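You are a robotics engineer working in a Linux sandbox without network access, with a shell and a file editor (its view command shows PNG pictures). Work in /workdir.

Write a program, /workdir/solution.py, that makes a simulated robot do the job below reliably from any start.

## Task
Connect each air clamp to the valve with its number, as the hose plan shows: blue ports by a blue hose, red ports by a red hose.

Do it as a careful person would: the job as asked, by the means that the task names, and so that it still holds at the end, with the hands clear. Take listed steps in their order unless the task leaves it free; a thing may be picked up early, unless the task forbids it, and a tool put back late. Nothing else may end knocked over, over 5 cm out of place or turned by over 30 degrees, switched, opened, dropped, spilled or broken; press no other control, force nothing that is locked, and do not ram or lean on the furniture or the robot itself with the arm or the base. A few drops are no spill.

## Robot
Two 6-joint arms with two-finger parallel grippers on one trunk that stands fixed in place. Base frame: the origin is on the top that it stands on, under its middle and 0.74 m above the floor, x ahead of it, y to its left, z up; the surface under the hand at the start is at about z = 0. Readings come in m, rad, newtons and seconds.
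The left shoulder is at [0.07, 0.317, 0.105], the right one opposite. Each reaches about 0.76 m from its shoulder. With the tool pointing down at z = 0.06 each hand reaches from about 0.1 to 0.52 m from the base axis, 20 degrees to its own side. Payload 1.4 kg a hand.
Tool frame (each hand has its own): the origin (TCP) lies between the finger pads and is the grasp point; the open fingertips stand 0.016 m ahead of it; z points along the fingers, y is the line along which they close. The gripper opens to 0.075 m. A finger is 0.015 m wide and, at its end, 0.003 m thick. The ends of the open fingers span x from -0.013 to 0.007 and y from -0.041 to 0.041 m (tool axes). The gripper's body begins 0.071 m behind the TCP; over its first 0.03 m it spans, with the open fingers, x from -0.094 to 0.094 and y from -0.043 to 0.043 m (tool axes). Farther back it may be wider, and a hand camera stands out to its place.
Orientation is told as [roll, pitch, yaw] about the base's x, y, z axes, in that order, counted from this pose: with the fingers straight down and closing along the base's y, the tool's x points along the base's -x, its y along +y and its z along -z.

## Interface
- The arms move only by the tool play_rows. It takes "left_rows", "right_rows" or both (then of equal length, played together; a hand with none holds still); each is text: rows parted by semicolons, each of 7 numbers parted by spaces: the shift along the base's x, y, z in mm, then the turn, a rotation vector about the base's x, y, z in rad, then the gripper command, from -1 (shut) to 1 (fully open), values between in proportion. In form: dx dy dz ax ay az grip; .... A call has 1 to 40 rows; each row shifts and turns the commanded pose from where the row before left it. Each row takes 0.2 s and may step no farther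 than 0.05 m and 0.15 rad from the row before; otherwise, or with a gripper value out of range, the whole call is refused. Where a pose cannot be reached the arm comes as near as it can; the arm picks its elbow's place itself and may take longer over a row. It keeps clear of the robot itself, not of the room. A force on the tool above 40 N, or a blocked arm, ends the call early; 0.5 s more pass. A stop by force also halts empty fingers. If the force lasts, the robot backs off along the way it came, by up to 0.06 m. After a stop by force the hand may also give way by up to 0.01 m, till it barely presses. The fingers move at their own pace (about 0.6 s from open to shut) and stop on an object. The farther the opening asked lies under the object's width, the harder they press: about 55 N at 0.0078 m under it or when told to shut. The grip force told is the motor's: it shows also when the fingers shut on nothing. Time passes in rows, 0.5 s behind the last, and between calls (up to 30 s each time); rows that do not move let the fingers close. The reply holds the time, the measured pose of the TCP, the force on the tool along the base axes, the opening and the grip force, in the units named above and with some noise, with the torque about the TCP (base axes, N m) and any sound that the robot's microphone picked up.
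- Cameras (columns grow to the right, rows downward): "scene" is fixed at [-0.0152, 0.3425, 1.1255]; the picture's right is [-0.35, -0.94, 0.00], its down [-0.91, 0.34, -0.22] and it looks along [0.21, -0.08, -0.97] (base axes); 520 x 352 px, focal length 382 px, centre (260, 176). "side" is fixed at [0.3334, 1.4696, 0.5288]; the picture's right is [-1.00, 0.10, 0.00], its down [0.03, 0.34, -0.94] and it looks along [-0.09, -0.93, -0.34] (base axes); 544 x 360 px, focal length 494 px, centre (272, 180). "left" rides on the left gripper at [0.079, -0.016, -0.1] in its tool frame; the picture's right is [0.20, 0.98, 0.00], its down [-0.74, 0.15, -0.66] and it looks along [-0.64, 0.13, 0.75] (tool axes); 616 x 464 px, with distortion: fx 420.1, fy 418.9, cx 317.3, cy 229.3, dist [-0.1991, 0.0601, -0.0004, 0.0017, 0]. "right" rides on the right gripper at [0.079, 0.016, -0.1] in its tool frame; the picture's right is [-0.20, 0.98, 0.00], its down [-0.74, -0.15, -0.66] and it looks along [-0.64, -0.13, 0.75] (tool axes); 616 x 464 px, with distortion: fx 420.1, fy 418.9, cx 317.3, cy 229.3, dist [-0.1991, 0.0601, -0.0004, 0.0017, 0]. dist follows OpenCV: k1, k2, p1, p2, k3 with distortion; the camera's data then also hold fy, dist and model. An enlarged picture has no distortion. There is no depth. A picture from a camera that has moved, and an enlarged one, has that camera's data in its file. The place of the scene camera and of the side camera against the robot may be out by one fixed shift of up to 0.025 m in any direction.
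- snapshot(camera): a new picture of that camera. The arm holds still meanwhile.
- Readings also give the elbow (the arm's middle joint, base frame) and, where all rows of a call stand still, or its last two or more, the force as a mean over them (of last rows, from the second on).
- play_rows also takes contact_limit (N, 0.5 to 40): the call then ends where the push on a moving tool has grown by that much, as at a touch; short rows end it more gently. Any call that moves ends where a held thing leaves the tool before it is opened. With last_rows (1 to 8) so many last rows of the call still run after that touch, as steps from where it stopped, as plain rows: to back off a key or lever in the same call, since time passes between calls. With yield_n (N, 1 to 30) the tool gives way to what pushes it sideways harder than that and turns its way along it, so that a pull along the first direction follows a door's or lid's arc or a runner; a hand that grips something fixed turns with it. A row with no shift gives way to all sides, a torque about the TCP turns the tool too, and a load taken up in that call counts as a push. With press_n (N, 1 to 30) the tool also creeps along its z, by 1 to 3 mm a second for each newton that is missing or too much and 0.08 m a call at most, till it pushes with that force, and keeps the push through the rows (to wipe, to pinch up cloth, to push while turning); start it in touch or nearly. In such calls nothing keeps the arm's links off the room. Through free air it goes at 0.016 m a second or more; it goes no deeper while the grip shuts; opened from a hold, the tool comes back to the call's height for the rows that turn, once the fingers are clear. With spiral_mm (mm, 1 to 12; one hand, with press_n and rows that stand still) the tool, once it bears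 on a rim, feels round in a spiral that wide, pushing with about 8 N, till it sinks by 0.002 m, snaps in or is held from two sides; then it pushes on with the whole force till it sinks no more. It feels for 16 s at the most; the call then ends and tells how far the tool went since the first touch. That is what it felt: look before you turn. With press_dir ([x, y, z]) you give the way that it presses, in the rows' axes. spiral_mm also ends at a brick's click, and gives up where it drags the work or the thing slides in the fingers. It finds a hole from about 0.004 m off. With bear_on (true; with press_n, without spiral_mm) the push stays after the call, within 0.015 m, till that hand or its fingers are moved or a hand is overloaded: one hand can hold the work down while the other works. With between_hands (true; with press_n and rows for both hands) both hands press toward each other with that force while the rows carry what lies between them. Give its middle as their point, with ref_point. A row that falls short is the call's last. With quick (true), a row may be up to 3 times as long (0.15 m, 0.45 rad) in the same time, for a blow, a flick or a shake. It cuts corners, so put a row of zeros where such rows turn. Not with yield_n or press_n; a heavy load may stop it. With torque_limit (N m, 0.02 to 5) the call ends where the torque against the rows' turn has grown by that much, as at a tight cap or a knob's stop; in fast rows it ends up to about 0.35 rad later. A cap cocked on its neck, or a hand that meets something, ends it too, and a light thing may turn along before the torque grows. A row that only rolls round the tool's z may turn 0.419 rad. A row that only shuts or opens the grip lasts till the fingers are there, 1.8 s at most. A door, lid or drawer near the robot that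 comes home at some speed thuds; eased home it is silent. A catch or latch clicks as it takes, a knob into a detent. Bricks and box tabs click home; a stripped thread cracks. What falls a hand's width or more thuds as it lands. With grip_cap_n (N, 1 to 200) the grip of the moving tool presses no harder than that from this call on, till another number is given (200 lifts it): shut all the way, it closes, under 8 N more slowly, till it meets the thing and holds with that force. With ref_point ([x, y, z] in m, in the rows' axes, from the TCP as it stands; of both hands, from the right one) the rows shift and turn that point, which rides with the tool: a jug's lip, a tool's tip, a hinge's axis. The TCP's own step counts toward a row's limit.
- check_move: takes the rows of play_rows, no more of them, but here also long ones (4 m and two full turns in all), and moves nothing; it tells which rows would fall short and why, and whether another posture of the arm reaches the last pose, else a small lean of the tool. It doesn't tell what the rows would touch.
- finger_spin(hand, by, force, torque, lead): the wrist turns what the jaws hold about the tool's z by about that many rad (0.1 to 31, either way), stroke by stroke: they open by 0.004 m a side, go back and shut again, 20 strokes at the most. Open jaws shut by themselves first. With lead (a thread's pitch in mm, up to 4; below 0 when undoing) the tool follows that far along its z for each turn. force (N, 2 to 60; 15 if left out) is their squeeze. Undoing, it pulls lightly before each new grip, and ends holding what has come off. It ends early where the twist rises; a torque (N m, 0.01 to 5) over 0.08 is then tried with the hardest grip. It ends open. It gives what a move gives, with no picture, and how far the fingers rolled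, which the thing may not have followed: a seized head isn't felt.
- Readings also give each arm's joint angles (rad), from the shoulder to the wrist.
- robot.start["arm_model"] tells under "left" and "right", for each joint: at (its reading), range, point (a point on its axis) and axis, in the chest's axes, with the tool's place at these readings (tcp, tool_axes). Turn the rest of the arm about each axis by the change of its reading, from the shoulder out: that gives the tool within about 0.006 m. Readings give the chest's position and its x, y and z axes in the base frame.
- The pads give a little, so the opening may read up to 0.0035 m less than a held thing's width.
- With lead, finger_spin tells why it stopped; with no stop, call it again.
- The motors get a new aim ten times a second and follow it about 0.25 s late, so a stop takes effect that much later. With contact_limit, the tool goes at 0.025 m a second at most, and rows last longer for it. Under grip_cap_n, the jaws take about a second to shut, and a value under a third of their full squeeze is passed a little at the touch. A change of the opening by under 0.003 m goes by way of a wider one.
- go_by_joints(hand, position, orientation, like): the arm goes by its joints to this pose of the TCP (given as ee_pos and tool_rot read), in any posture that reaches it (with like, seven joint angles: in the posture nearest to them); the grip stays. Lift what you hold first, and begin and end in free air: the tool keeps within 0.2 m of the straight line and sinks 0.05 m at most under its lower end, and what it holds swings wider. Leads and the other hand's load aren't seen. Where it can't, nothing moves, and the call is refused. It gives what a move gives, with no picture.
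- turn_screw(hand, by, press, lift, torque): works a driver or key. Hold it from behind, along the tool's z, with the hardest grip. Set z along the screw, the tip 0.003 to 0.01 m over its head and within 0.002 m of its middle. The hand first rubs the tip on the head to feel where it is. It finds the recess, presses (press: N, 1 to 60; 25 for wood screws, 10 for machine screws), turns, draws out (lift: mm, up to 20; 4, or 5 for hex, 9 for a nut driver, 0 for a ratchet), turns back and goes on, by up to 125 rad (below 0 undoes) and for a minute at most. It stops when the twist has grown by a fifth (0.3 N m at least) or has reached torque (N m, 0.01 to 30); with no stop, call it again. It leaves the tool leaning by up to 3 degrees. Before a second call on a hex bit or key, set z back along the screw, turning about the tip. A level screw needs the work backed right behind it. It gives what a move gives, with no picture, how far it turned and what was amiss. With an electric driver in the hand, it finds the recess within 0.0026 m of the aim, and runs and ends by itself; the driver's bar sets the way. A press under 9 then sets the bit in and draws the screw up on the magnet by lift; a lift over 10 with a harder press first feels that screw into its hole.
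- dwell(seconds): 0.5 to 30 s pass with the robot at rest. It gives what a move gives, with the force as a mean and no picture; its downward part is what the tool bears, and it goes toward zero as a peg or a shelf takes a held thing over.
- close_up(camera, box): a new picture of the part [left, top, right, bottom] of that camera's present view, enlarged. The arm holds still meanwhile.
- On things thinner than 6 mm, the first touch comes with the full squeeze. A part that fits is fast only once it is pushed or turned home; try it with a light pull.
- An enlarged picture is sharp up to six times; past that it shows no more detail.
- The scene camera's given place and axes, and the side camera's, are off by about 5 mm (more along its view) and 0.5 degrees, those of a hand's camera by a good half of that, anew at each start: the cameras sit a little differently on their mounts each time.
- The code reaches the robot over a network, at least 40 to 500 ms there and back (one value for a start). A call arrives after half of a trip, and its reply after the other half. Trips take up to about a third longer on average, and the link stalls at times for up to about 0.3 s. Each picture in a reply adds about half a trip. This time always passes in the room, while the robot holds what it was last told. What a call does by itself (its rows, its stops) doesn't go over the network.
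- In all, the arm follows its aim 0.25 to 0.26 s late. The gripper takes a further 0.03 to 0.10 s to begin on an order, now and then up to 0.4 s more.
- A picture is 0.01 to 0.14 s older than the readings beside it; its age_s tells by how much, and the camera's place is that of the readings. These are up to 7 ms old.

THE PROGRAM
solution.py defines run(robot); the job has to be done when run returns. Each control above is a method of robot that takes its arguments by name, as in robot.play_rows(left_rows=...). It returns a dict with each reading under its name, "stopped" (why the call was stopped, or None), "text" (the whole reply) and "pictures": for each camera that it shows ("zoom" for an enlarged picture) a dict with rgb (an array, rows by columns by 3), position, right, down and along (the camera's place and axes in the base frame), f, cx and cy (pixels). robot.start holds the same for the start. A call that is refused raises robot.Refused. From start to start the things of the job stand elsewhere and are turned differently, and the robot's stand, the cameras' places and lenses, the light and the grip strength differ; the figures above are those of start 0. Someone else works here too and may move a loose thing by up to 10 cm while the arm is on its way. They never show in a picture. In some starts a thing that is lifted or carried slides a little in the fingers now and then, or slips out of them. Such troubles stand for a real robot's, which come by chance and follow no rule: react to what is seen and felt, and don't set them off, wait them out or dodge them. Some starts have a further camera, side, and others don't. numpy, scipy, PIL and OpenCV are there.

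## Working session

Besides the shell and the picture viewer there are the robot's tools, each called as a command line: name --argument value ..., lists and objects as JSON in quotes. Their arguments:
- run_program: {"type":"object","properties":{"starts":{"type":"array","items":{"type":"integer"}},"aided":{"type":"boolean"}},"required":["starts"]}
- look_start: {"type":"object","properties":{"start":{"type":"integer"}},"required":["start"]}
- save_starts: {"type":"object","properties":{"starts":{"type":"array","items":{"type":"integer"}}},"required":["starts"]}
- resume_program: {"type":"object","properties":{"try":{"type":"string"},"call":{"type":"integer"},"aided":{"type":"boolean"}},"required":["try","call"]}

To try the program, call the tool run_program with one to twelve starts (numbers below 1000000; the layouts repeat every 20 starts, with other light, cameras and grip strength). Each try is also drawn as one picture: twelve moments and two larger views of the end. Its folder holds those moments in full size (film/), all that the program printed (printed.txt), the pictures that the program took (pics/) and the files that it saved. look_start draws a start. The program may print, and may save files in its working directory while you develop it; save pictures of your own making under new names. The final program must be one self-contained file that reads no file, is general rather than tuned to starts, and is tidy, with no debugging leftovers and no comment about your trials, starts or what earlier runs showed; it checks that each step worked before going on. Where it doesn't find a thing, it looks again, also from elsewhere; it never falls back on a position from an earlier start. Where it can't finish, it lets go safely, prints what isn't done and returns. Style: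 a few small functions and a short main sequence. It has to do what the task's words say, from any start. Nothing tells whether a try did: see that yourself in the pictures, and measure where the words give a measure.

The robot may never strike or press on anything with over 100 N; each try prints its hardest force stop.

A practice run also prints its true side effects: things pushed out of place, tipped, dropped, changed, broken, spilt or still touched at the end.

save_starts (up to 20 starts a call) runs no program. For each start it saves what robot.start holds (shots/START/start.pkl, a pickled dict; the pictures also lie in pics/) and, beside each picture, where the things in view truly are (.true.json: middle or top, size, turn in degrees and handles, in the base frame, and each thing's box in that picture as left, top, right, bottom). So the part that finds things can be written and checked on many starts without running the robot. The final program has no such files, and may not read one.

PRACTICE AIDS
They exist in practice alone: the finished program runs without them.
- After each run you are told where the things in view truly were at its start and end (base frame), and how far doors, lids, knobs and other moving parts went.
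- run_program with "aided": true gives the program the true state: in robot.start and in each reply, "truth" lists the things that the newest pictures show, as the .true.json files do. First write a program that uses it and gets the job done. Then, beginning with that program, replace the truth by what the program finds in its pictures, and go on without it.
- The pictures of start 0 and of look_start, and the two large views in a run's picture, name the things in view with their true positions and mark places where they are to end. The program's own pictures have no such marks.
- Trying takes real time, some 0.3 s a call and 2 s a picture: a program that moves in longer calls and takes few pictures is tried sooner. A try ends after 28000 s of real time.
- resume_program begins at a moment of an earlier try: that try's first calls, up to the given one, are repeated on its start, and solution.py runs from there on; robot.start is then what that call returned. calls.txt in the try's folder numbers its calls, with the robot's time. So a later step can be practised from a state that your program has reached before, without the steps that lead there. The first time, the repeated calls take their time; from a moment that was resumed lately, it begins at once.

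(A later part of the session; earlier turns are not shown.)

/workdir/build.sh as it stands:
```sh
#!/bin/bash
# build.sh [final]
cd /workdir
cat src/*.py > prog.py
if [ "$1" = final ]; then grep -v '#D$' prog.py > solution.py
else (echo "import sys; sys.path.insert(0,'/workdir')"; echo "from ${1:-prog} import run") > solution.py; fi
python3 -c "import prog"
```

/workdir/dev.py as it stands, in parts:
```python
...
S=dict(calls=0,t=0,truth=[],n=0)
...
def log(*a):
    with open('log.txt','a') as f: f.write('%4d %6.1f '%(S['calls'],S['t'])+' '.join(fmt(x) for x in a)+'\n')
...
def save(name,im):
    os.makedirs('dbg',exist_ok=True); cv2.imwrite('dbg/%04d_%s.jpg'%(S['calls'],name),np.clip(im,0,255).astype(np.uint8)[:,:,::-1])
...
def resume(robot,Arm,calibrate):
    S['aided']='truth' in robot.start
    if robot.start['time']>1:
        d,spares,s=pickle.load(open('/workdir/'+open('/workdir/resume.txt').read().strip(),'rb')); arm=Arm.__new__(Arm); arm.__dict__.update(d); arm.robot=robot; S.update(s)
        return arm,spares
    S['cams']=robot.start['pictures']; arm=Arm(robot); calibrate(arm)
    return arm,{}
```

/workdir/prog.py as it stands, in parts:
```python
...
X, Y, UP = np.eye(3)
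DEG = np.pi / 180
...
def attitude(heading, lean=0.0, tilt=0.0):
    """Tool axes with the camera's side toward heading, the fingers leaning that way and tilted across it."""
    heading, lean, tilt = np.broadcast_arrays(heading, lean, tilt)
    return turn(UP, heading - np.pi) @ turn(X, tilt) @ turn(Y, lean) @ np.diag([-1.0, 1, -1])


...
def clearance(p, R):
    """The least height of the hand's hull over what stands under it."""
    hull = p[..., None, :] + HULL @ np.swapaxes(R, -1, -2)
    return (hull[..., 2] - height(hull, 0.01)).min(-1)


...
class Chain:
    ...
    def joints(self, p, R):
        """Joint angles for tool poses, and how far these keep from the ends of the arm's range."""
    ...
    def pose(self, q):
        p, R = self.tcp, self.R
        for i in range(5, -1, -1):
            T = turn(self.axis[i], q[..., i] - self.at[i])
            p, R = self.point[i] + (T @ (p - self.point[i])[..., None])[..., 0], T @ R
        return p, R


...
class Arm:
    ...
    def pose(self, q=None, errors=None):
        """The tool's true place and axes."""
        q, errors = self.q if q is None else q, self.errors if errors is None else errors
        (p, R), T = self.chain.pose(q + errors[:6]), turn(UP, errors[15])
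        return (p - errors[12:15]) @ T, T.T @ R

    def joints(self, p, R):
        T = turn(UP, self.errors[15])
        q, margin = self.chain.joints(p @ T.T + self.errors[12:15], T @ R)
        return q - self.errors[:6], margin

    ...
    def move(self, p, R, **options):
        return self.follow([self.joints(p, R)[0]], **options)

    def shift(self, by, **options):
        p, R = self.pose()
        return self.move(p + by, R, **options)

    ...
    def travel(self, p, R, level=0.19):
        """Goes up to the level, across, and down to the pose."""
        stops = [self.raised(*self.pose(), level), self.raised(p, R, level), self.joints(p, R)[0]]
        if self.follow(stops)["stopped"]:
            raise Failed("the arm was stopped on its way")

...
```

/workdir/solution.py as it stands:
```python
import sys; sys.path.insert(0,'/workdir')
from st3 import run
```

```bash
cd /workdir && grep -B9 "PIV FAILED the plug slipped" runs/022_start8/log.txt | grep -v "   PIV" | cut -c1-125; grep -B7 "PIV FAILED the plug slipped" runs/022_start15/log.txt | grep -v "   PIV" | cut -c1-125; grep -h -B3 " pressed " runs/019_start*/log.txt | grep '    \. ' | cut -c1-90 | head -24
```

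```text
  34   58.1    . 2 p [ 10.4 205.5  41.9] h270 b-11 F [-0.6, 3.0, 1.3] w15.1 g7   
  36   59.3    . 2 p [ 10.3 205.   41.8] h270 b-10 F [0.3, 5.2, -0.5] w15.2 g7   
  38   60.8    . 1 p [ 10.7 204.   42.9] h270 b-9 F [-2.7, 5.0, 0.7] w15.2 g6   
  40   62.2    . 1 p [ 10.9 199.1  42.2] h270 b-7 F [-1.6, 5.1, 2.8] w15.1 g5   
  42   63.6    . 1 p [  9.1 189.8  42.3] h270 b-2 F [0.5, 0.1, 0.1] w0.0 g30  stopped in row 1 (left hand): the held thing le
  42   63.6 PIV FAILED the plug slipped out of the fingers
--
  70  106.5    . 2 p [ 10.6 205.9  44.5] h271 b-20 F [-1.0, 1.8, 0.6] w14.9 g6   
  72  107.7    . 2 p [ 11.2 204.8  44.3] h270 b-19 F [-2.9, 3.5, 0.9] w15.0 g6   
  74  108.9    . 2 p [ 11.5 202.4  43.8] h270 b-19 F [0.8, 4.6, 1.9] w15.0 g6   
  76  110.5    . 1 p [ 10.9 196.4  44.3] h270 b-15 F [-0.6, 3.9, 2.4] w15.0 g5   
  78  112.0    . 1 p [  9.8 189.4  43.4] h270 b-9 F [1.9, 0.2, 0.6] w0.1 g12  stopped in row 1 (left hand): the held thing le
  78  112.0 PIV FAILED the plug slipped out of the fingers
--
  93  135.2 PIV (6, 34, -22, 0, 0) start [ 0.7  8.8 75.9] [ 10.2 192.3  26.3]
  94  136.5    . 3 p [ 10.2 204.5  43.4] h270 b-24 F [1.9, 2.2, 0.4] w14.4 g21   
  95  137.9    . 1 p [ 10.3 204.2  43.5] h270 b-24 F [-1.4, 2.0, -0.2] w14.9 g6 {'grip_cap_n': 2}  
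  97  139.5    . 2 p [ 10.2 203.8  44.6] h271 b-19 F [-1.8, 1.6, -0.7] w14.9 g5   
  99  140.7    . 2 p [ 10.7 202.6  43.9] h270 b-19 F [0.7, 2.8, 0.6] w14.9 g6   
 101  142.1    . 1 p [  8.9 189.8  42.6] h270 b-15 F [0.6, 0.7, 0.0] w0.0 g31  stopped in row 1 (left hand): the held thing l
 101  142.1 PIV FAILED the plug slipped out of the fingers
--
 121  169.0    . 2 p [ 11.1 196.3  43.6] h270 b-19 F [0.4, 4.4, 1.8] w14.9 g6   
 123  170.0    . 1 p [ 11.2 194.2  44.3] h270 b-18 F [-2.2, 4.0, 0.9] w14.9 g6   
 125  171.0    . 1 p [ 11.5 190.5  42.5] h270 b-16 F [-1.4, 3.0, 1.3] w14.7 g5   
 127  171.9    . 1 p [ 10.6 187.6  42.3] h270 b-10 F [-2.6, 2.9, -0.9] w14.5 g3   
 129  173.5    . 2 p [ 11.3 190.1  44.2] h270 b-5 F [1.5, 1.4, 0.3] w0.0 g33  stopped in row 2 (left hand): the held thing le
 129  173.5 PIV FAILED the plug slipped out of the fingers
  36   67.1    . 1 p [ 10.6 199.7  43.4] h270 b-14 F [-2.1, 4.1, 1.2] w14.7 g6   
  38   69.0    . 1 p [ 10.3 198.3  43.2] h270 b-12 F [-1.3, 4.0, 2.6] w15.3 g6   
  40   70.4    . 1 p [ 10.1 189.9  44.8] h270 b-9 F [-0.2, 2.2, 1.7] w14.5 g2   
  42   71.8    . 1 p [ 10.6 187.4  44.4] h270 b-7 F [2.2, 1.0, -0.4] w0.2 g34  stopped in row 1 (left hand): the held thing l
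  42   71.8 PIV FAILED the plug slipped out of the fingers
--
 108  156.5    . 2 p [ 10.8 203.5  42.2] h270 b-9 F [0.1, 4.3, 0.9] w14.8 g6   
 110  158.4    . 1 p [ 10.3 202.3  42.2] h270 b-7 F [-1.7, 3.7, 1.1] w14.9 g6   
 112  160.3    . 1 p [ 11.1 199.4  43.4] h270 b-6 F [-0.9, 4.6, 3.0] w15.2 g5   
 114  162.2    . 1 p [  9.2 187.6  44.3] h270 b-0 F [-0.1, -0.2, -0.3] w0.0 g28  stopped in row 1 (left hand): the held thing
 114  162.2 PIV FAILED the plug slipped out of the fingers
--
 137  196.5    . 1 p [ 10.5 196.1  40.9] h270 b-15 F [-0.3, 2.7, 0.6] w14.8 g6   
 139  197.9    . 1 p [  9.9 195.7  40.6] h270 b-14 F [-1.3, 2.8, 0.4] w14.8 g6   
 141  199.2    . 1 p [  9.9 194.7  41. ] h270 b-14 F [-1.6, 2.4, 0.9] w14.7 g6   
 143  201.0    . 1 p [  9.6 188.3  41.6] h270 b-11 F [-1.5, -0.4, -0.9] w0.1 g0  stopped in row 1 (left hand): the held thing
 143  201.0 PIV FAILED the plug slipped out of the fingers
--
 168  235.7    . 2 p [ 10.3 200.7  43. ] h270 b-14 F [-2.0, 3.1, 0.1] w14.8 g6   
 170  237.3    . 2 p [ 10.5 199.1  43.1] h270 b-13 F [-2.0, 2.8, 1.8] w14.8 g6   
 172  239.2    . 1 p [ 10.3 196.3  43.9] h270 b-11 F [0.6, 4.5, 2.7] w15.0 g5   
 174  240.9    . 1 p [ 10.  187.8  43.5] h270 b-6 F [1.9, 0.7, 0.5] w1.8 g0  stopped in row 1 (left hand): the held thing lef
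 174  240.9 PIV FAILED the plug slipped out of the fingers
  36   70.7    . 1 p [  9.1 161.6  89.3] h180 b-11 F [-1.9, -0.7, -0.5] w14.0 g56   
  37   75.5    . 2 p [  6.3 162.4  79.1] h180 b-11 F [-0.3, -0.6, 2.9] w14.0 g55 {'press_n
  44   82.2    . 1 p [ 12.5 162.5  85.5] h180 b-5 F [2.1, 0.0, 21.6] w14.0 g55   
  45   85.0    . 2 p [ 10.3 162.4  80.8] h180 b-5 F [0.6, -0.9, 4.1] w14.0 g55 {'press_n':
  49   89.3    . 2 p [ 10.3 161.   87.3] h180 b-9 F [2.1, 1.2, 6.2] w14.0 g55   
  50   92.0    . 2 p [  7.5 162.5  80. ] h180 b-9 F [0.0, -0.5, 2.3] w14.0 g55 {'press_n':
  57   98.7    . 1 p [ 11.3 161.9  85.8] h180 b-6 F [-1.2, -1.3, 16.1] w14.0 g55   
  58  115.5    . 2 p [ 10.1 159.5  80.5] h180 b-6 F [2.1, 2.3, 7.5] w14.0 g55 {'press_n': 
  65  122.4    . 1 p [  9.9 161.9  85.1] h180 b-8 F [0.8, 0.5, 2.0] w14.0 g55   
  66  139.7    . 2 p [  7.7 166.2  80. ] h180 b-9 F [-2.8, -4.0, 8.9] w13.9 g55 {'press_n'
 131  238.3    . 2 p [  5.6 163.1  85.6] h180 b-23 F [0.8, 0.4, 0.2] w12.1 g55   
 132  255.6    . 2 p [  8.5 159.5  84. ] h179 b-24 F [0.4, 1.0, 7.1] w12.1 g55 {'press_n':
 137  260.6    . 1 p [ -1.4 163.4  87.3] h180 b-27 F [0.2, -0.8, -0.1] w12.1 g56   
 138  278.1    . 2 p [  0.1 164.9  82.5] h179 b-28 F [-5.1, -1.8, 11.5] w12.1 g55 {'press_
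 143  283.3    . 1 p [  0.9 162.6  87.4] h180 b-27 F [-0.6, -0.3, -1.2] w12.1 g55   
 144  300.8    . 2 p [  1.  166.2  82.5] h179 b-29 F [-4.1, -2.4, 11.0] w12.1 g55 {'press_
 149  305.8    . 1 p [ -1.2 162.8  87.5] h180 b-28 F [2.4, 0.1, 0.7] w12.1 g55   
 150  323.3    . 2 p [  1.5 163.5  82.7] h180 b-28 F [-5.8, -0.7, 11.8] w12.1 g56 {'press_
 155  328.3    . 1 p [  0.4 162.6  87.5] h180 b-28 F [0.6, -0.6, -0.1] w12.1 g55   
 156  345.8    . 2 p [  3.2 163.3  82.9] h180 b-28 F [-5.3, -0.9, 11.0] w12.1 g56 {'press_
  36   73.1    . 1 p [  6.8 161.   86.7] h180 b-13 F [-1.4, 0.1, -1.0] w13.8 g60   
  37   90.7    . 2 p [  6.5 162.7  76.3] h180 b-12 F [-4.4, -2.2, 8.6] w13.8 g60 {'press_n
  44   98.3    . 1 p [ 11.3 161.   80.9] h180 b-1 F [0.7, -0.4, 14.7] w13.8 g60   
  45  115.3    . 2 p [ 13.9 156.4  80.3] h179 b1 F [1.8, 4.1, 9.0] w13.8 g60 {'press_n': 2
```

```bash
cd /workdir && cat > st4.py <<'E'
from prog import *
def run(robot):
    arm,spares=dev.resume(robot,Arm,calibrate); k=abs(robot.start['left_ee_pos'][0]-0.1586)<0.002
    arm.opening=0.02
    L=[(0,0),(20,0),(25,0),(30,0),(35,0),(40,0),(45,0),(30,15),(30,-15),(0,30)] if k else [(0,0),(-35,0),(-45,0),(-55,0),(-65,0),(-55,15),(-55,-15),(-55,30),(-55,-30)]
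    for b,t in L:
        R=attitude((250 if k else 240)*DEG,b*DEG,t*DEG); p=np.array([-0.28,0.42,0.0]) if k else np.array([0.05,0.56,0.0])
        p=p+(0.03-clearance(p,R))*UP
        if arm.joints(p,R)[1]<0: dev.log('PROBE unreachable',b,t); continue
        arm.travel(p,R,level=0.1)
        r=arm.move(p-0.07*UP,R,contact_limit=5,step=0.01)
        p1,R1=arm.pose(); dev.log('PROBE',b,t,'z',p1[2]*1000,'down',-R1[2],'model',clearance(p1,R1)*1000,(r['stopped'] or '')[:30])
        if b in(-55,35) and t==0:
            for c in ('side',):
                cc=dev.S['cams'].get(c)
                if cc: 
                    d=p1+0.05*UP+arm.errors[12:15]-cc['position']; z=d@cc['along']; u=np.array([d@cc['right']/z*cc['f']+cc['cx'],d@cc['down']/z*cc['f']+cc['cy']]); h=cc['f']*0.17/z; H,W=cc['rgb'].shape[:2]
                    try: dev.save('probe',robot.close_up(camera=c,box=[int(v) for v in (max(0,u[0]-1.5*h),max(0,u[1]-h),min(W,u[0]+1.5*h),min(H,u[1]+h))])['pictures']['zoom']['rgb'])
                    except Exception as e: dev.log(e)
        arm.shift(0.03*UP)
E
./build.sh st4
```

```text
(no output)
```

run_program --starts '[0,8]'

```text
start 0: the program ran to its end; ended at 44 s after 18 calls; force stops 0; side effects: none; picture: runs/023_start0/film.png
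truly, at the start (base frame, m): blue clamp hose middle [0.164, 0.512, 0.003]; blue hose plug middle [0.128, 0.403, 0.007], turned 172.0 degrees; blue hose plug middle [0.168, 0.398, 0.007], turned 172.0 degrees; red clamp hose middle [0.336, 0.607, 0.003]; red hose plug middle [0.293, 0.501, 0.007], turned 165.0 degrees; red hose plug middle [0.333, 0.493, 0.007], turned 169.0 degrees; blue clamp hose middle [0.402, 0.596, 0.003]; blue hose plug middle [0.386, 0.484, 0.007], turned 178.0 degrees; blue hose plug middle [0.424, 0.482, 0.007], turned -177.0 degrees; red clamp hose middle [0.52, 0.646, 0.003]; red hose plug middle [0.472, 0.542, 0.007], turned 165.0 degrees; red hose plug middle [0.511, 0.532, 0.007], turned 165.0 degrees; blue clamp hose middle [0.209, -0.124, 0.003]; blue hose plug middle [0.162, -0.021, 0.007], turned 16.0 degrees; blue hose plug middle [0.2, -0.008, 0.007], turned 15.0 degrees; red clamp hose middle [0.294, -0.137, 0.003]
truly, at the end (base frame, m): blue clamp hose middle [0.164, 0.512, 0.003]; blue hose plug middle [0.128, 0.403, 0.007], turned 172.0 degrees; blue hose plug middle [0.168, 0.398, 0.007], turned 172.0 degrees; red clamp hose middle [0.336, 0.607, 0.003]; red hose plug middle [0.293, 0.501, 0.007], turned 165.0 degrees; red hose plug middle [0.333, 0.493, 0.007], turned 169.0 degrees; blue clamp hose middle [0.402, 0.596, 0.003]; blue hose plug middle [0.386, 0.484, 0.007], turned 178.0 degrees; blue hose plug middle [0.424, 0.482, 0.007], turned -177.0 degrees; red clamp hose middle [0.52, 0.646, 0.003]; red hose plug middle [0.472, 0.542, 0.007], turned 165.0 degrees; red hose plug middle [0.511, 0.532, 0.007], turned 165.0 degrees; blue clamp hose middle [0.209, -0.124, 0.003]; blue hose plug middle [0.162,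 -0.021, 0.007], turned 16.0 degrees; blue hose plug middle [0.2, -0.008, 0.007], turned 15.0 degrees; red clamp hose middle [0.294, -0.137, 0.003]

start 8: the program ran to its end; ended at 42 s after 18 calls; force stops 0; side effects: none; picture: runs/023_start8/film.png
truly, at the start (base frame, m): blue clamp hose middle [0.273, 0.594, 0.003]; blue hose plug middle [0.195, 0.509, 0.007], turned 149.0 degrees; blue hose plug middle [0.229, 0.488, 0.007], turned 147.0 degrees; red clamp hose middle [0.304, 0.635, 0.005]; red hose plug middle [0.3, 0.516, 0.007], turned -174.0 degrees; red hose plug middle [0.352, 0.534, 0.007], turned -170.0 degrees; blue clamp hose middle [0.418, 0.603, 0.003]; blue hose plug middle [0.398, 0.49, 0.007], turned 180.0 degrees; blue hose plug middle [0.438, 0.49, 0.007], turned 180.0 degrees; red clamp hose middle [0.566, 0.632, 0.003]; red hose plug middle [0.533, 0.522, 0.007], turned 174.0 degrees; red hose plug middle [0.573, 0.517, 0.007], turned 174.0 degrees; blue clamp hose middle [0.202, -0.119, 0.003]; blue hose plug middle [0.177, -0.007, 0.007], turned 3.0 degrees; blue hose plug middle [0.217, -0.006, 0.007], turned 3.0 degrees; red clamp hose middle [0.32, -0.1, 0.003]
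truly, at the end (base frame, m): blue clamp hose middle [0.273, 0.594, 0.003]; blue hose plug middle [0.195, 0.509, 0.007], turned 149.0 degrees; blue hose plug middle [0.229, 0.488, 0.007], turned 147.0 degrees; red clamp hose middle [0.304, 0.635, 0.005]; red hose plug middle [0.3, 0.516, 0.007], turned -174.0 degrees; red hose plug middle [0.352, 0.534, 0.007], turned -170.0 degrees; blue clamp hose middle [0.418, 0.603, 0.003]; blue hose plug middle [0.398, 0.49, 0.007], turned 180.0 degrees; blue hose plug middle [0.438, 0.49, 0.007], turned 180.0 degrees; red clamp hose middle [0.566, 0.632, 0.003]; red hose plug middle [0.533, 0.522, 0.007], turned 174.0 degrees; red hose plug middle [0.573, 0.517, 0.007], turned 174.0 degrees; blue clamp hose middle [0.202, -0.119, 0.003]; blue hose plug middle [0.177, -0.007, 0.007], turned 3.0 degrees; blue hose plug middle [0.217, -0.006, 0.007], turned 3.0 degrees; red clamp hose middle [0.32, -0.1, 0.003]
```

```bash
cd /workdir && grep -h PROBE runs/023_start*/log.txt | cut -c13-; ls runs/023*/dbg
```

```text
PROBE 0 0 z 19.92 down [-0.   -0.01  1.  ] model 19.58 stopped in row 3 (left hand): 
PROBE unreachable 20 0
PROBE unreachable 25 0
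PROBE unreachable 30 0
PROBE unreachable 35 0
PROBE unreachable 40 0
PROBE unreachable 45 0
PROBE unreachable 30 15
PROBE unreachable 30 -15
PROBE 0 30 z 24.30 down [-0.   -0.5   0.87] model 14.34 stopped in row 4 (left hand): 
PROBE 0 0 z 21.74 down [-0. -0.  1.] model 21.62 stopped in row 2 (left hand): 
PROBE unreachable 20 0
PROBE unreachable 25 0
PROBE unreachable 30 0
PROBE unreachable 35 0
PROBE unreachable 40 0
PROBE unreachable 45 0
PROBE unreachable 30 15
PROBE unreachable 30 -15
PROBE 0 30 z 26.21 down [ 0.   -0.5   0.86] model 16.14 stopped in row 3 (left hand): ls: cannot access 'runs/023*/dbg': No such file or directory
```

```bash
cd /workdir && ls && cat build.sh && cat src/a_core.py
```

```text
__pycache__
ba.py
ba2.py
ba3.py
build.sh
cal.py
cal2.py
dev.py
kin.py
last.sh
lg.sh
lib.py
limit.txt
mont.py
pf.py
pics
piv.py
prog.py
runs
sag.py
sag2.py
shots
solution.py
src
st1.py
st2.py
st3.py
st4.py
start0
t1.py
t10.py
t11.py
t2.py
t3.py
t4.py
t5.py
t6.py
t7.py
t8.py
t9.py
tmp
#!/bin/bash
# build.sh [final]
cd /workdir
cat src/*.py > prog.py
if [ "$1" = final ]; then grep -v '#D$' prog.py > solution.py
else (echo "import sys; sys.path.insert(0,'/workdir')"; echo "from ${1:-prog} import run") > solution.py; fi
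python3 -c "import prog"
"""Connects the four air clamps to their valves, with the left arm and its hand camera.

A plug is picked up lying down, turned upright between the fingers against the wall of a clamp,
and pushed into its port till it clicks. Places are in the fixture's frame: the origin is on the
table under its middle, x points to the valves. Lengths are in metres, angles in radians.
"""
from collections import namedtuple
from itertools import combinations

import cv2
import numpy as np
from scipy import ndimage
from scipy.optimize import least_squares
from scipy.spatial.transform import Rotation
import dev  #D

X, Y, UP = np.eye(3)
DEG = np.pi / 180

# The fixture: its ports, the outer walls of the clamps, and its solids (x range, |y| range, top).
TOP, CLAMP_WALL, VALVE_WALL = 0.044, 0.179, 0.12
PORTS = {}
for n, (clamp_x, clamp_side) in enumerate([(0.01, 1), (-0.09, 1), (-0.09, -1), (0.01, -1)], 1):
    for tone, valve_x, clamp_y in (("blue", 0.111, 0.127), ("red", 0.144, 0.16)):
        PORTS["valve", n, tone] = np.array([valve_x, (2.5 - n) * 0.064, TOP])
        PORTS["clamp", n, tone] = np.array([clamp_x, clamp_side * clamp_y, TOP])
SOLIDS = [(-0.15, 0.17, 0, 0.19, 0.012), (-0.135, 0.055, 0, 0.065, 0.032), (0.074, 0.158, 0, VALVE_WALL, TOP),
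          (-0.019, 0.034, 0.073, CLAMP_WALL, TOP), (-0.119, -0.065, 0.073, CLAMP_WALL, TOP),
          (0.012, 0.028, 0.04, 0.097, 0.062), (-0.088, -0.072, 0.04, 0.097, 0.062)]

# A plug: half the length and the radius of its sleeve, its nut, and its tip from the sleeve's middle.
SLEEVE, SLEEVE_R, NUT, NUT_R, TIP = 0.01, 0.0066, 0.007, 0.0075, 0.03

# The hand, in tool axes: the middle of the pads, the open fingertips, and points on its hull.
PAD = np.array([0.002, 0, 0.0098])
FINGERTIPS = np.array([[0.007, -0.0392, 0.0157], [0.007, 0.0392, 0.0157]])
HULL = np.array([(x, y * width, z) for y in (-1, 0, 1) for x, width, z in [
    (-0.025, 0.02, 0), (-0.047, 0.028, -0.016), (-0.07, 0.036, -0.033), (-0.094, 0.043, -0.05), (0.007, 0.028, -0.02),
    (0.01, 0.04, -0.05), (0.03, 0.043, -0.071), (0.075, 0.038, -0.08), (0.11, 0.038, -0.11), (-0.06, 0.043, -0.13)]])

# The hoses in the order of work, and places on one side of the fixture from which to look for their plugs.
HOSES = [(1, "red"), (1, "blue"), (2, "blue"), (2, "red"), (4, "red"), (4, "blue"), (3, "blue"), (3, "red")]
LOOKOUTS = np.array([(0.11, 0.27), (0, 0.27), (-0.12, 0.24), (-0.22, 0.17), (0.1, 0.1), (-0.06, 0.1), (0.2, 0.34), (0.05, 0.42), (-0.15, 0.38)])

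PAINT, BRASS = False, True
Plug = namedtuple("Plug", "colour centre axis")


class Failed(Exception):
    """A step did not work."""


def unit(v):
    return v / np.linalg.norm(v, axis=-1, keepdims=True)


def dot(a, b):
    return (a * b).sum(-1)


def wrap(angle):
    return (angle + np.pi) % (2 * np.pi) - np.pi


def azimuth(v):
    return np.arctan2(v[..., 1], v[..., 0])


def turn(axis, angle=1.0):
    return Rotation.from_rotvec(np.asarray(angle)[..., None] * axis).as_matrix()


def attitude(heading, lean=0.0, tilt=0.0):
    """Tool axes with the camera's side toward heading, the fingers leaning that way and tilted across it."""
    heading, lean, tilt = np.broadcast_arrays(heading, lean, tilt)
    return turn(UP, heading - np.pi) @ turn(X, tilt) @ turn(Y, lean) @ np.diag([-1.0, 1, -1])


def height(points, margin=0.0):
    """How high the fixture and the hose plan behind it stand at these places."""
    x, y = points[..., 0], np.abs(points[..., 1])
    top = np.clip(1.3 * (x + margin - 0.18), 0, 0.23) * (y < 0.215 + margin)
    for x0, x1, y0, y1, z in SOLIDS:
        top = np.maximum(top, z * ((x > x0 - margin) & (x < x1 + margin) & (y > y0 - margin) & (y < y1 + margin)))
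    return top


def clearance(p, R):
    """The least height of the hand's hull over what stands under it."""
    hull = p[..., None, :] + HULL @ np.swapaxes(R, -1, -2)
    return (hull[..., 2] - height(hull, 0.01)).min(-1)


def reading(reply):
    return np.array(reply["left_ee_pos"]), Rotation.from_euler("xyz", reply["left_tool_rot"]).as_matrix() * [-1, 1, -1]


class Chain:
    """Closed-form kinematics of the left arm, in the base frame."""

    def __init__(self, start):
        model, chest = start["arm_model"]["left"], np.array(start["chest position"])
        self.at, self.range, point, axis = (np.delete(model[k], 2, 0) for k in ("at", "range", "point", "axis"))
        self.point, self.axis = P, A = point + chest, unit(axis)
        self.tcp, self.R = model["tcp"] + chest, Rotation.from_matrix(np.transpose(model["tool_axes"])).as_matrix()
        wrist = P[4] + A[4] * dot(P[5] - P[4], A[4])
        self.wrist = (wrist - self.tcp) @ self.R
        self.link = dot(P[3] - wrist, A[4]), dot(P[3] - wrist, np.cross(A[4], A[3]))
        self.lengths = np.linalg.norm(P[2] - P[1]), np.linalg.norm(P[3] - P[2])
        self.zero = np.zeros(6)
        self.zero = self.at - self.joints(self.tcp, self.R)[0]

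    def joints(self, p, R):
        """Joint angles for tool poses, and how far these keep from the ends of the arm's range."""
        wrist, x, z = p + R @ self.wrist, R[..., 0], R[..., 2]
        out = unit((wrist - self.point[0]) * [1, 1, 0])
        side = np.cross(UP, out)
        yaw_axis = unit(np.cross(z, side))
        forearm_end = wrist + self.link[0] * yaw_axis + self.link[1] * np.cross(yaw_axis, side)
        r = dot(forearm_end - self.point[0], out) - np.linalg.norm((self.point[1] - self.point[0])[:2])
        h, (a, b) = forearm_end[..., 2] - self.point[1, 2], self.lengths
        stretch = (r * r + h * h - a * a - b * b) / (2 * a * b)
        elbow = np.arccos(stretch.clip(-1, 1))
        upper = np.arctan2(r, h) - np.arctan2(b * np.sin(elbow), a + b * np.cos(elbow))
        q = self.zero + np.stack([azimuth(out) * self.axis[0, 2], upper, elbow,
                                  np.arctan2(-yaw_axis[..., 2], dot(yaw_axis, out)) - upper - elbow,
                                  np.arcsin(dot(z, side).clip(-1, 1)),
                                  np.arctan2(dot(np.cross(z, yaw_axis), x), -dot(yaw_axis, x))], -1)
        return q, np.minimum(np.minimum(q - self.range[:, 0], self.range[:, 1] - q).min(-1), 0.98 - stretch)

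    def pose(self, q):
        p, R = self.tcp, self.R
        for i in range(5, -1, -1):
            T = turn(self.axis[i], q[..., i] - self.at[i])
            p, R = self.point[i] + (T @ (p - self.point[i])[..., None])[..., 0], T @ R
        return p, R


class View:
    """A picture of the hand camera, with the camera's place and axes."""

    def __init__(self, picture, eye, axes):
        self.picture, self.rgb, self.eye, self.axes = picture, picture["rgb"], eye, axes
        self.focal = np.array([picture["f"], picture.get("fy", picture["f"])])
        self.centre = np.array([picture["cx"], picture["cy"]])

    def project(self, points):
        local = (points - self.eye) @ self.axes
        xy = (local[..., :2] / np.maximum(local[..., 2:], 1e-3)).clip(-2, 2)
        k1, k2, p1, p2 = self.picture.get("dist", np.zeros(4))[:4]
        r2, shear = dot(xy, xy)[..., None], np.array([p2, p1])
        return (xy * (1 + k1 * r2 + k2 * r2 * r2 + 2 * dot(xy, shear)[..., None]) + r2 * shear) * self.focal + self.centre

    def colours(self, pixels):
        return cv2.remap(self.rgb, pixels.astype(np.float32), None, cv2.INTER_LINEAR)

    def patch(self, middle, half, step, across=X, down=Y):
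        """The picture laid on a square in space: its colours and the places that they belong to."""
        s = np.arange(-half, half + step / 2, step)
        places = middle + s[None, :, None] * across + s[:, None, None] * down
        return self.colours(self.project(places)), places

    def along_ray(self, point, z):
        """The place at height z that is seen in line with point."""
        return self.eye + (point - self.eye) * (z - self.eye[2]) / (point[2] - self.eye[2])


class Arm:
    """The left arm. Its errors are six joint offsets, its camera's turn and shift, and the fixture's place and turn."""

    def __init__(self, robot):
        self.robot, self.chain, self.errors, self.gain = robot, Chain(robot.start), np.zeros(16), np.ones(3, np.float32)
        self.rings, self.tips, self.opening, self.held, self.filled, self.loose = [], None, 0.075, None, set(), []
        p, R = reading(robot.start)
        self.camera = camera = robot.start["pictures"]["left"]
        self.mount = (camera["position"] - p) @ R, R.T @ np.stack([camera[k] for k in ("right", "down", "along")], 1)
        self.note(robot.start)

    def note(self, reply):
        self.q, self.width = self.chain.joints(*reading(reply))[0], reply["left_gripper_width"]
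        return reply

    def pose(self, q=None, errors=None):
        """The tool's true place and axes."""
        q, errors = self.q if q is None else q, self.errors if errors is None else errors
        (p, R), T = self.chain.pose(q + errors[:6]), turn(UP, errors[15])
        return (p - errors[12:15]) @ T, T.T @ R

    def joints(self, p, R):
        T = turn(UP, self.errors[15])
        q, margin = self.chain.joints(p @ T.T + self.errors[12:15], T @ R)
        return q - self.errors[:6], margin

    @property
    def shoulder(self):
        return (self.chain.point[0] - self.errors[12:15]) @ turn(UP, self.errors[15])

    def lens(self, errors=None):
        """The camera's true place and axes on the tool."""
        errors = self.errors if errors is None else errors
        return self.mount[0] + errors[9:12], turn(errors[6:9]) @ self.mount[1]

    def view(self, picture, q=None, errors=None):
        (p, R), (eye, axes) = self.pose(q, errors), self.lens(errors)
        return View(picture, p + R @ eye, R @ axes)

    def look(self, points=None):
        """A new picture, enlarged round the points if there are any."""
        if points is None:
            reply = self.robot.snapshot(camera="left")
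        else:
            size, pixels = np.array(self.camera["rgb"].shape[1::-1]), self.view(self.camera).project(points)
            half = size / 2 * np.clip((np.ptp(pixels, axis=0) / size).max(), 1 / 4, 1)
            middle = np.clip((pixels.max(0) + pixels.min(0)) / 2, half, size - half)
            reply = self.robot.close_up(camera="left", box=[int(v) for v in (*(middle - half), *(middle + half))])
        picture = reply["pictures"]["left" if points is None else "zoom"]
        dev.seen(self, reply)  #D
        return self.view(dict(picture, rgb=cv2.GaussianBlur(picture["rgb"] * self.gain, (0, 0), 0.8 if points is not None else 0.4)))

    def play(self, rows, **options):
        grip = self.opening / 0.0375 - 1
        text = ";".join(" ".join(f"{v:.4f}" for v in (*row, grip)) for row in rows)
        reply = self.note(self.robot.play_rows(left_rows=text, **options))
        dev.played(self, rows, options, reply)  #D
        if self.held and self.width < NUT_R:
            self.held = None
            raise Failed("the plug slipped out of the fingers")
        return reply

    def grip(self, opening, **options):
        self.opening, self.held = opening, None if opening else self.held
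        return self.play(np.zeros((1, 6)), **options)

    def follow(self, stops, step=0.04, **options):
        """Goes by the joints through these postures."""
        path = [self.q]
        for q in stops:
            p, R = self.chain.pose(np.linspace(path[-1], q, 21))
            effort = max(np.linalg.norm(np.diff(p, axis=0), axis=1).max() / step,
                         Rotation.from_matrix(R[1:] @ R[:-1].transpose(0, 2, 1)).magnitude().max() / 0.14)
            path += list(np.linspace(path[-1], q, int(20 * effort) + 2)[1:])
        p, R = self.chain.pose(np.array(path))
        rows = np.c_[np.diff(p, axis=0) * 1000, Rotation.from_matrix(R[1:] @ R[:-1].transpose(0, 2, 1)).as_rotvec()]
        for first in range(0, len(rows), 40):
            reply = self.play(rows[first:first + 40], **options)
            if reply["stopped"]:
                break
        return reply

    def move(self, p, R, **options):
        return self.follow([self.joints(p, R)[0]], **options)

    def shift(self, by, **options):
        p, R = self.pose()
        return self.move(p + by, R, **options)

    def raised(self, p, R, level):
        """The posture over this pose at the given level, with the fingers leaning as little more as the arm needs."""
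        rise, lean = (v.ravel() for v in np.meshgrid(np.linspace(max(level - p[2], 0), 0, 6), np.arange(0, 50, 5) * DEG))
        side = np.cross(UP, unit((p - self.shoulder) * [1, 1, 0]))
        q, margin = self.joints(p + rise[:, None] * UP, turn(side, -lean) @ R)
        return q[np.argmin(lean - 20 * rise + 100 * np.maximum(0.05 - margin, 0))]

    def settle(self, p, R):
        """Goes to the pose, again and again while the soft joints leave the tool short of it."""
        for _ in range(4):
            self.move(p, R, step=0.01)
            if np.linalg.norm(self.pose()[0] - p) < 0.0012:
                break

    def travel(self, p, R, level=0.19):
        """Goes up to the level, across, and down to the pose."""
        stops = [self.raised(*self.pose(), level), self.raised(p, R, level), self.joints(p, R)[0]]
        if self.follow(stops)["stopped"]:
            raise Failed("the arm was stopped on its way")

    def choose(self, p, R, cost, room=0.005):
        """The cheapest of these poses that the arm can take with room round the hand, or None."""
        q, margin = self.joints(p, R)
        aloof = np.linalg.norm((p + R @ self.mount[0] - self.shoulder)[:, :2], axis=1) > 0.11
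        cost = np.where((margin > 0.05) & aloof & (clearance(p, R) > room), cost + 0.02 / np.maximum(margin, 0.05), np.inf)
        return (p[cost.argmin()], R[cost.argmin()]) if cost.min() < np.inf else None

    def look_at(self, place, distance=0.3, heading=None, lean=None):
        """Brings the camera over the place, looking as steeply as it can unless an attitude is wanted."""
        headings, leans, tilts = DEG * np.mgrid[0:360:15, -30:41:10, -30:31:15].reshape(3, -1)
        R, (eye, axes) = attitude(headings, leans, tilts), self.lens()
        ray = R @ axes @ unit(np.array([0, -0.2, 1]))
        p = place - distance * ray - R @ eye
        cost = 3 * ray[:, 2] + 0.1 * np.abs(self.joints(p, R)[0] - self.q).max(1) + 100 * np.maximum(0.12 - p[:, 2], 0)
        if heading is not None:
            cost += 5 * (np.abs(wrap(headings - heading)) + np.abs(leans - lean) + np.abs(tilts))
        pose = self.choose(p, R, cost, 0.04)
        if pose:
            self.travel(*pose)
        return self.look()
```

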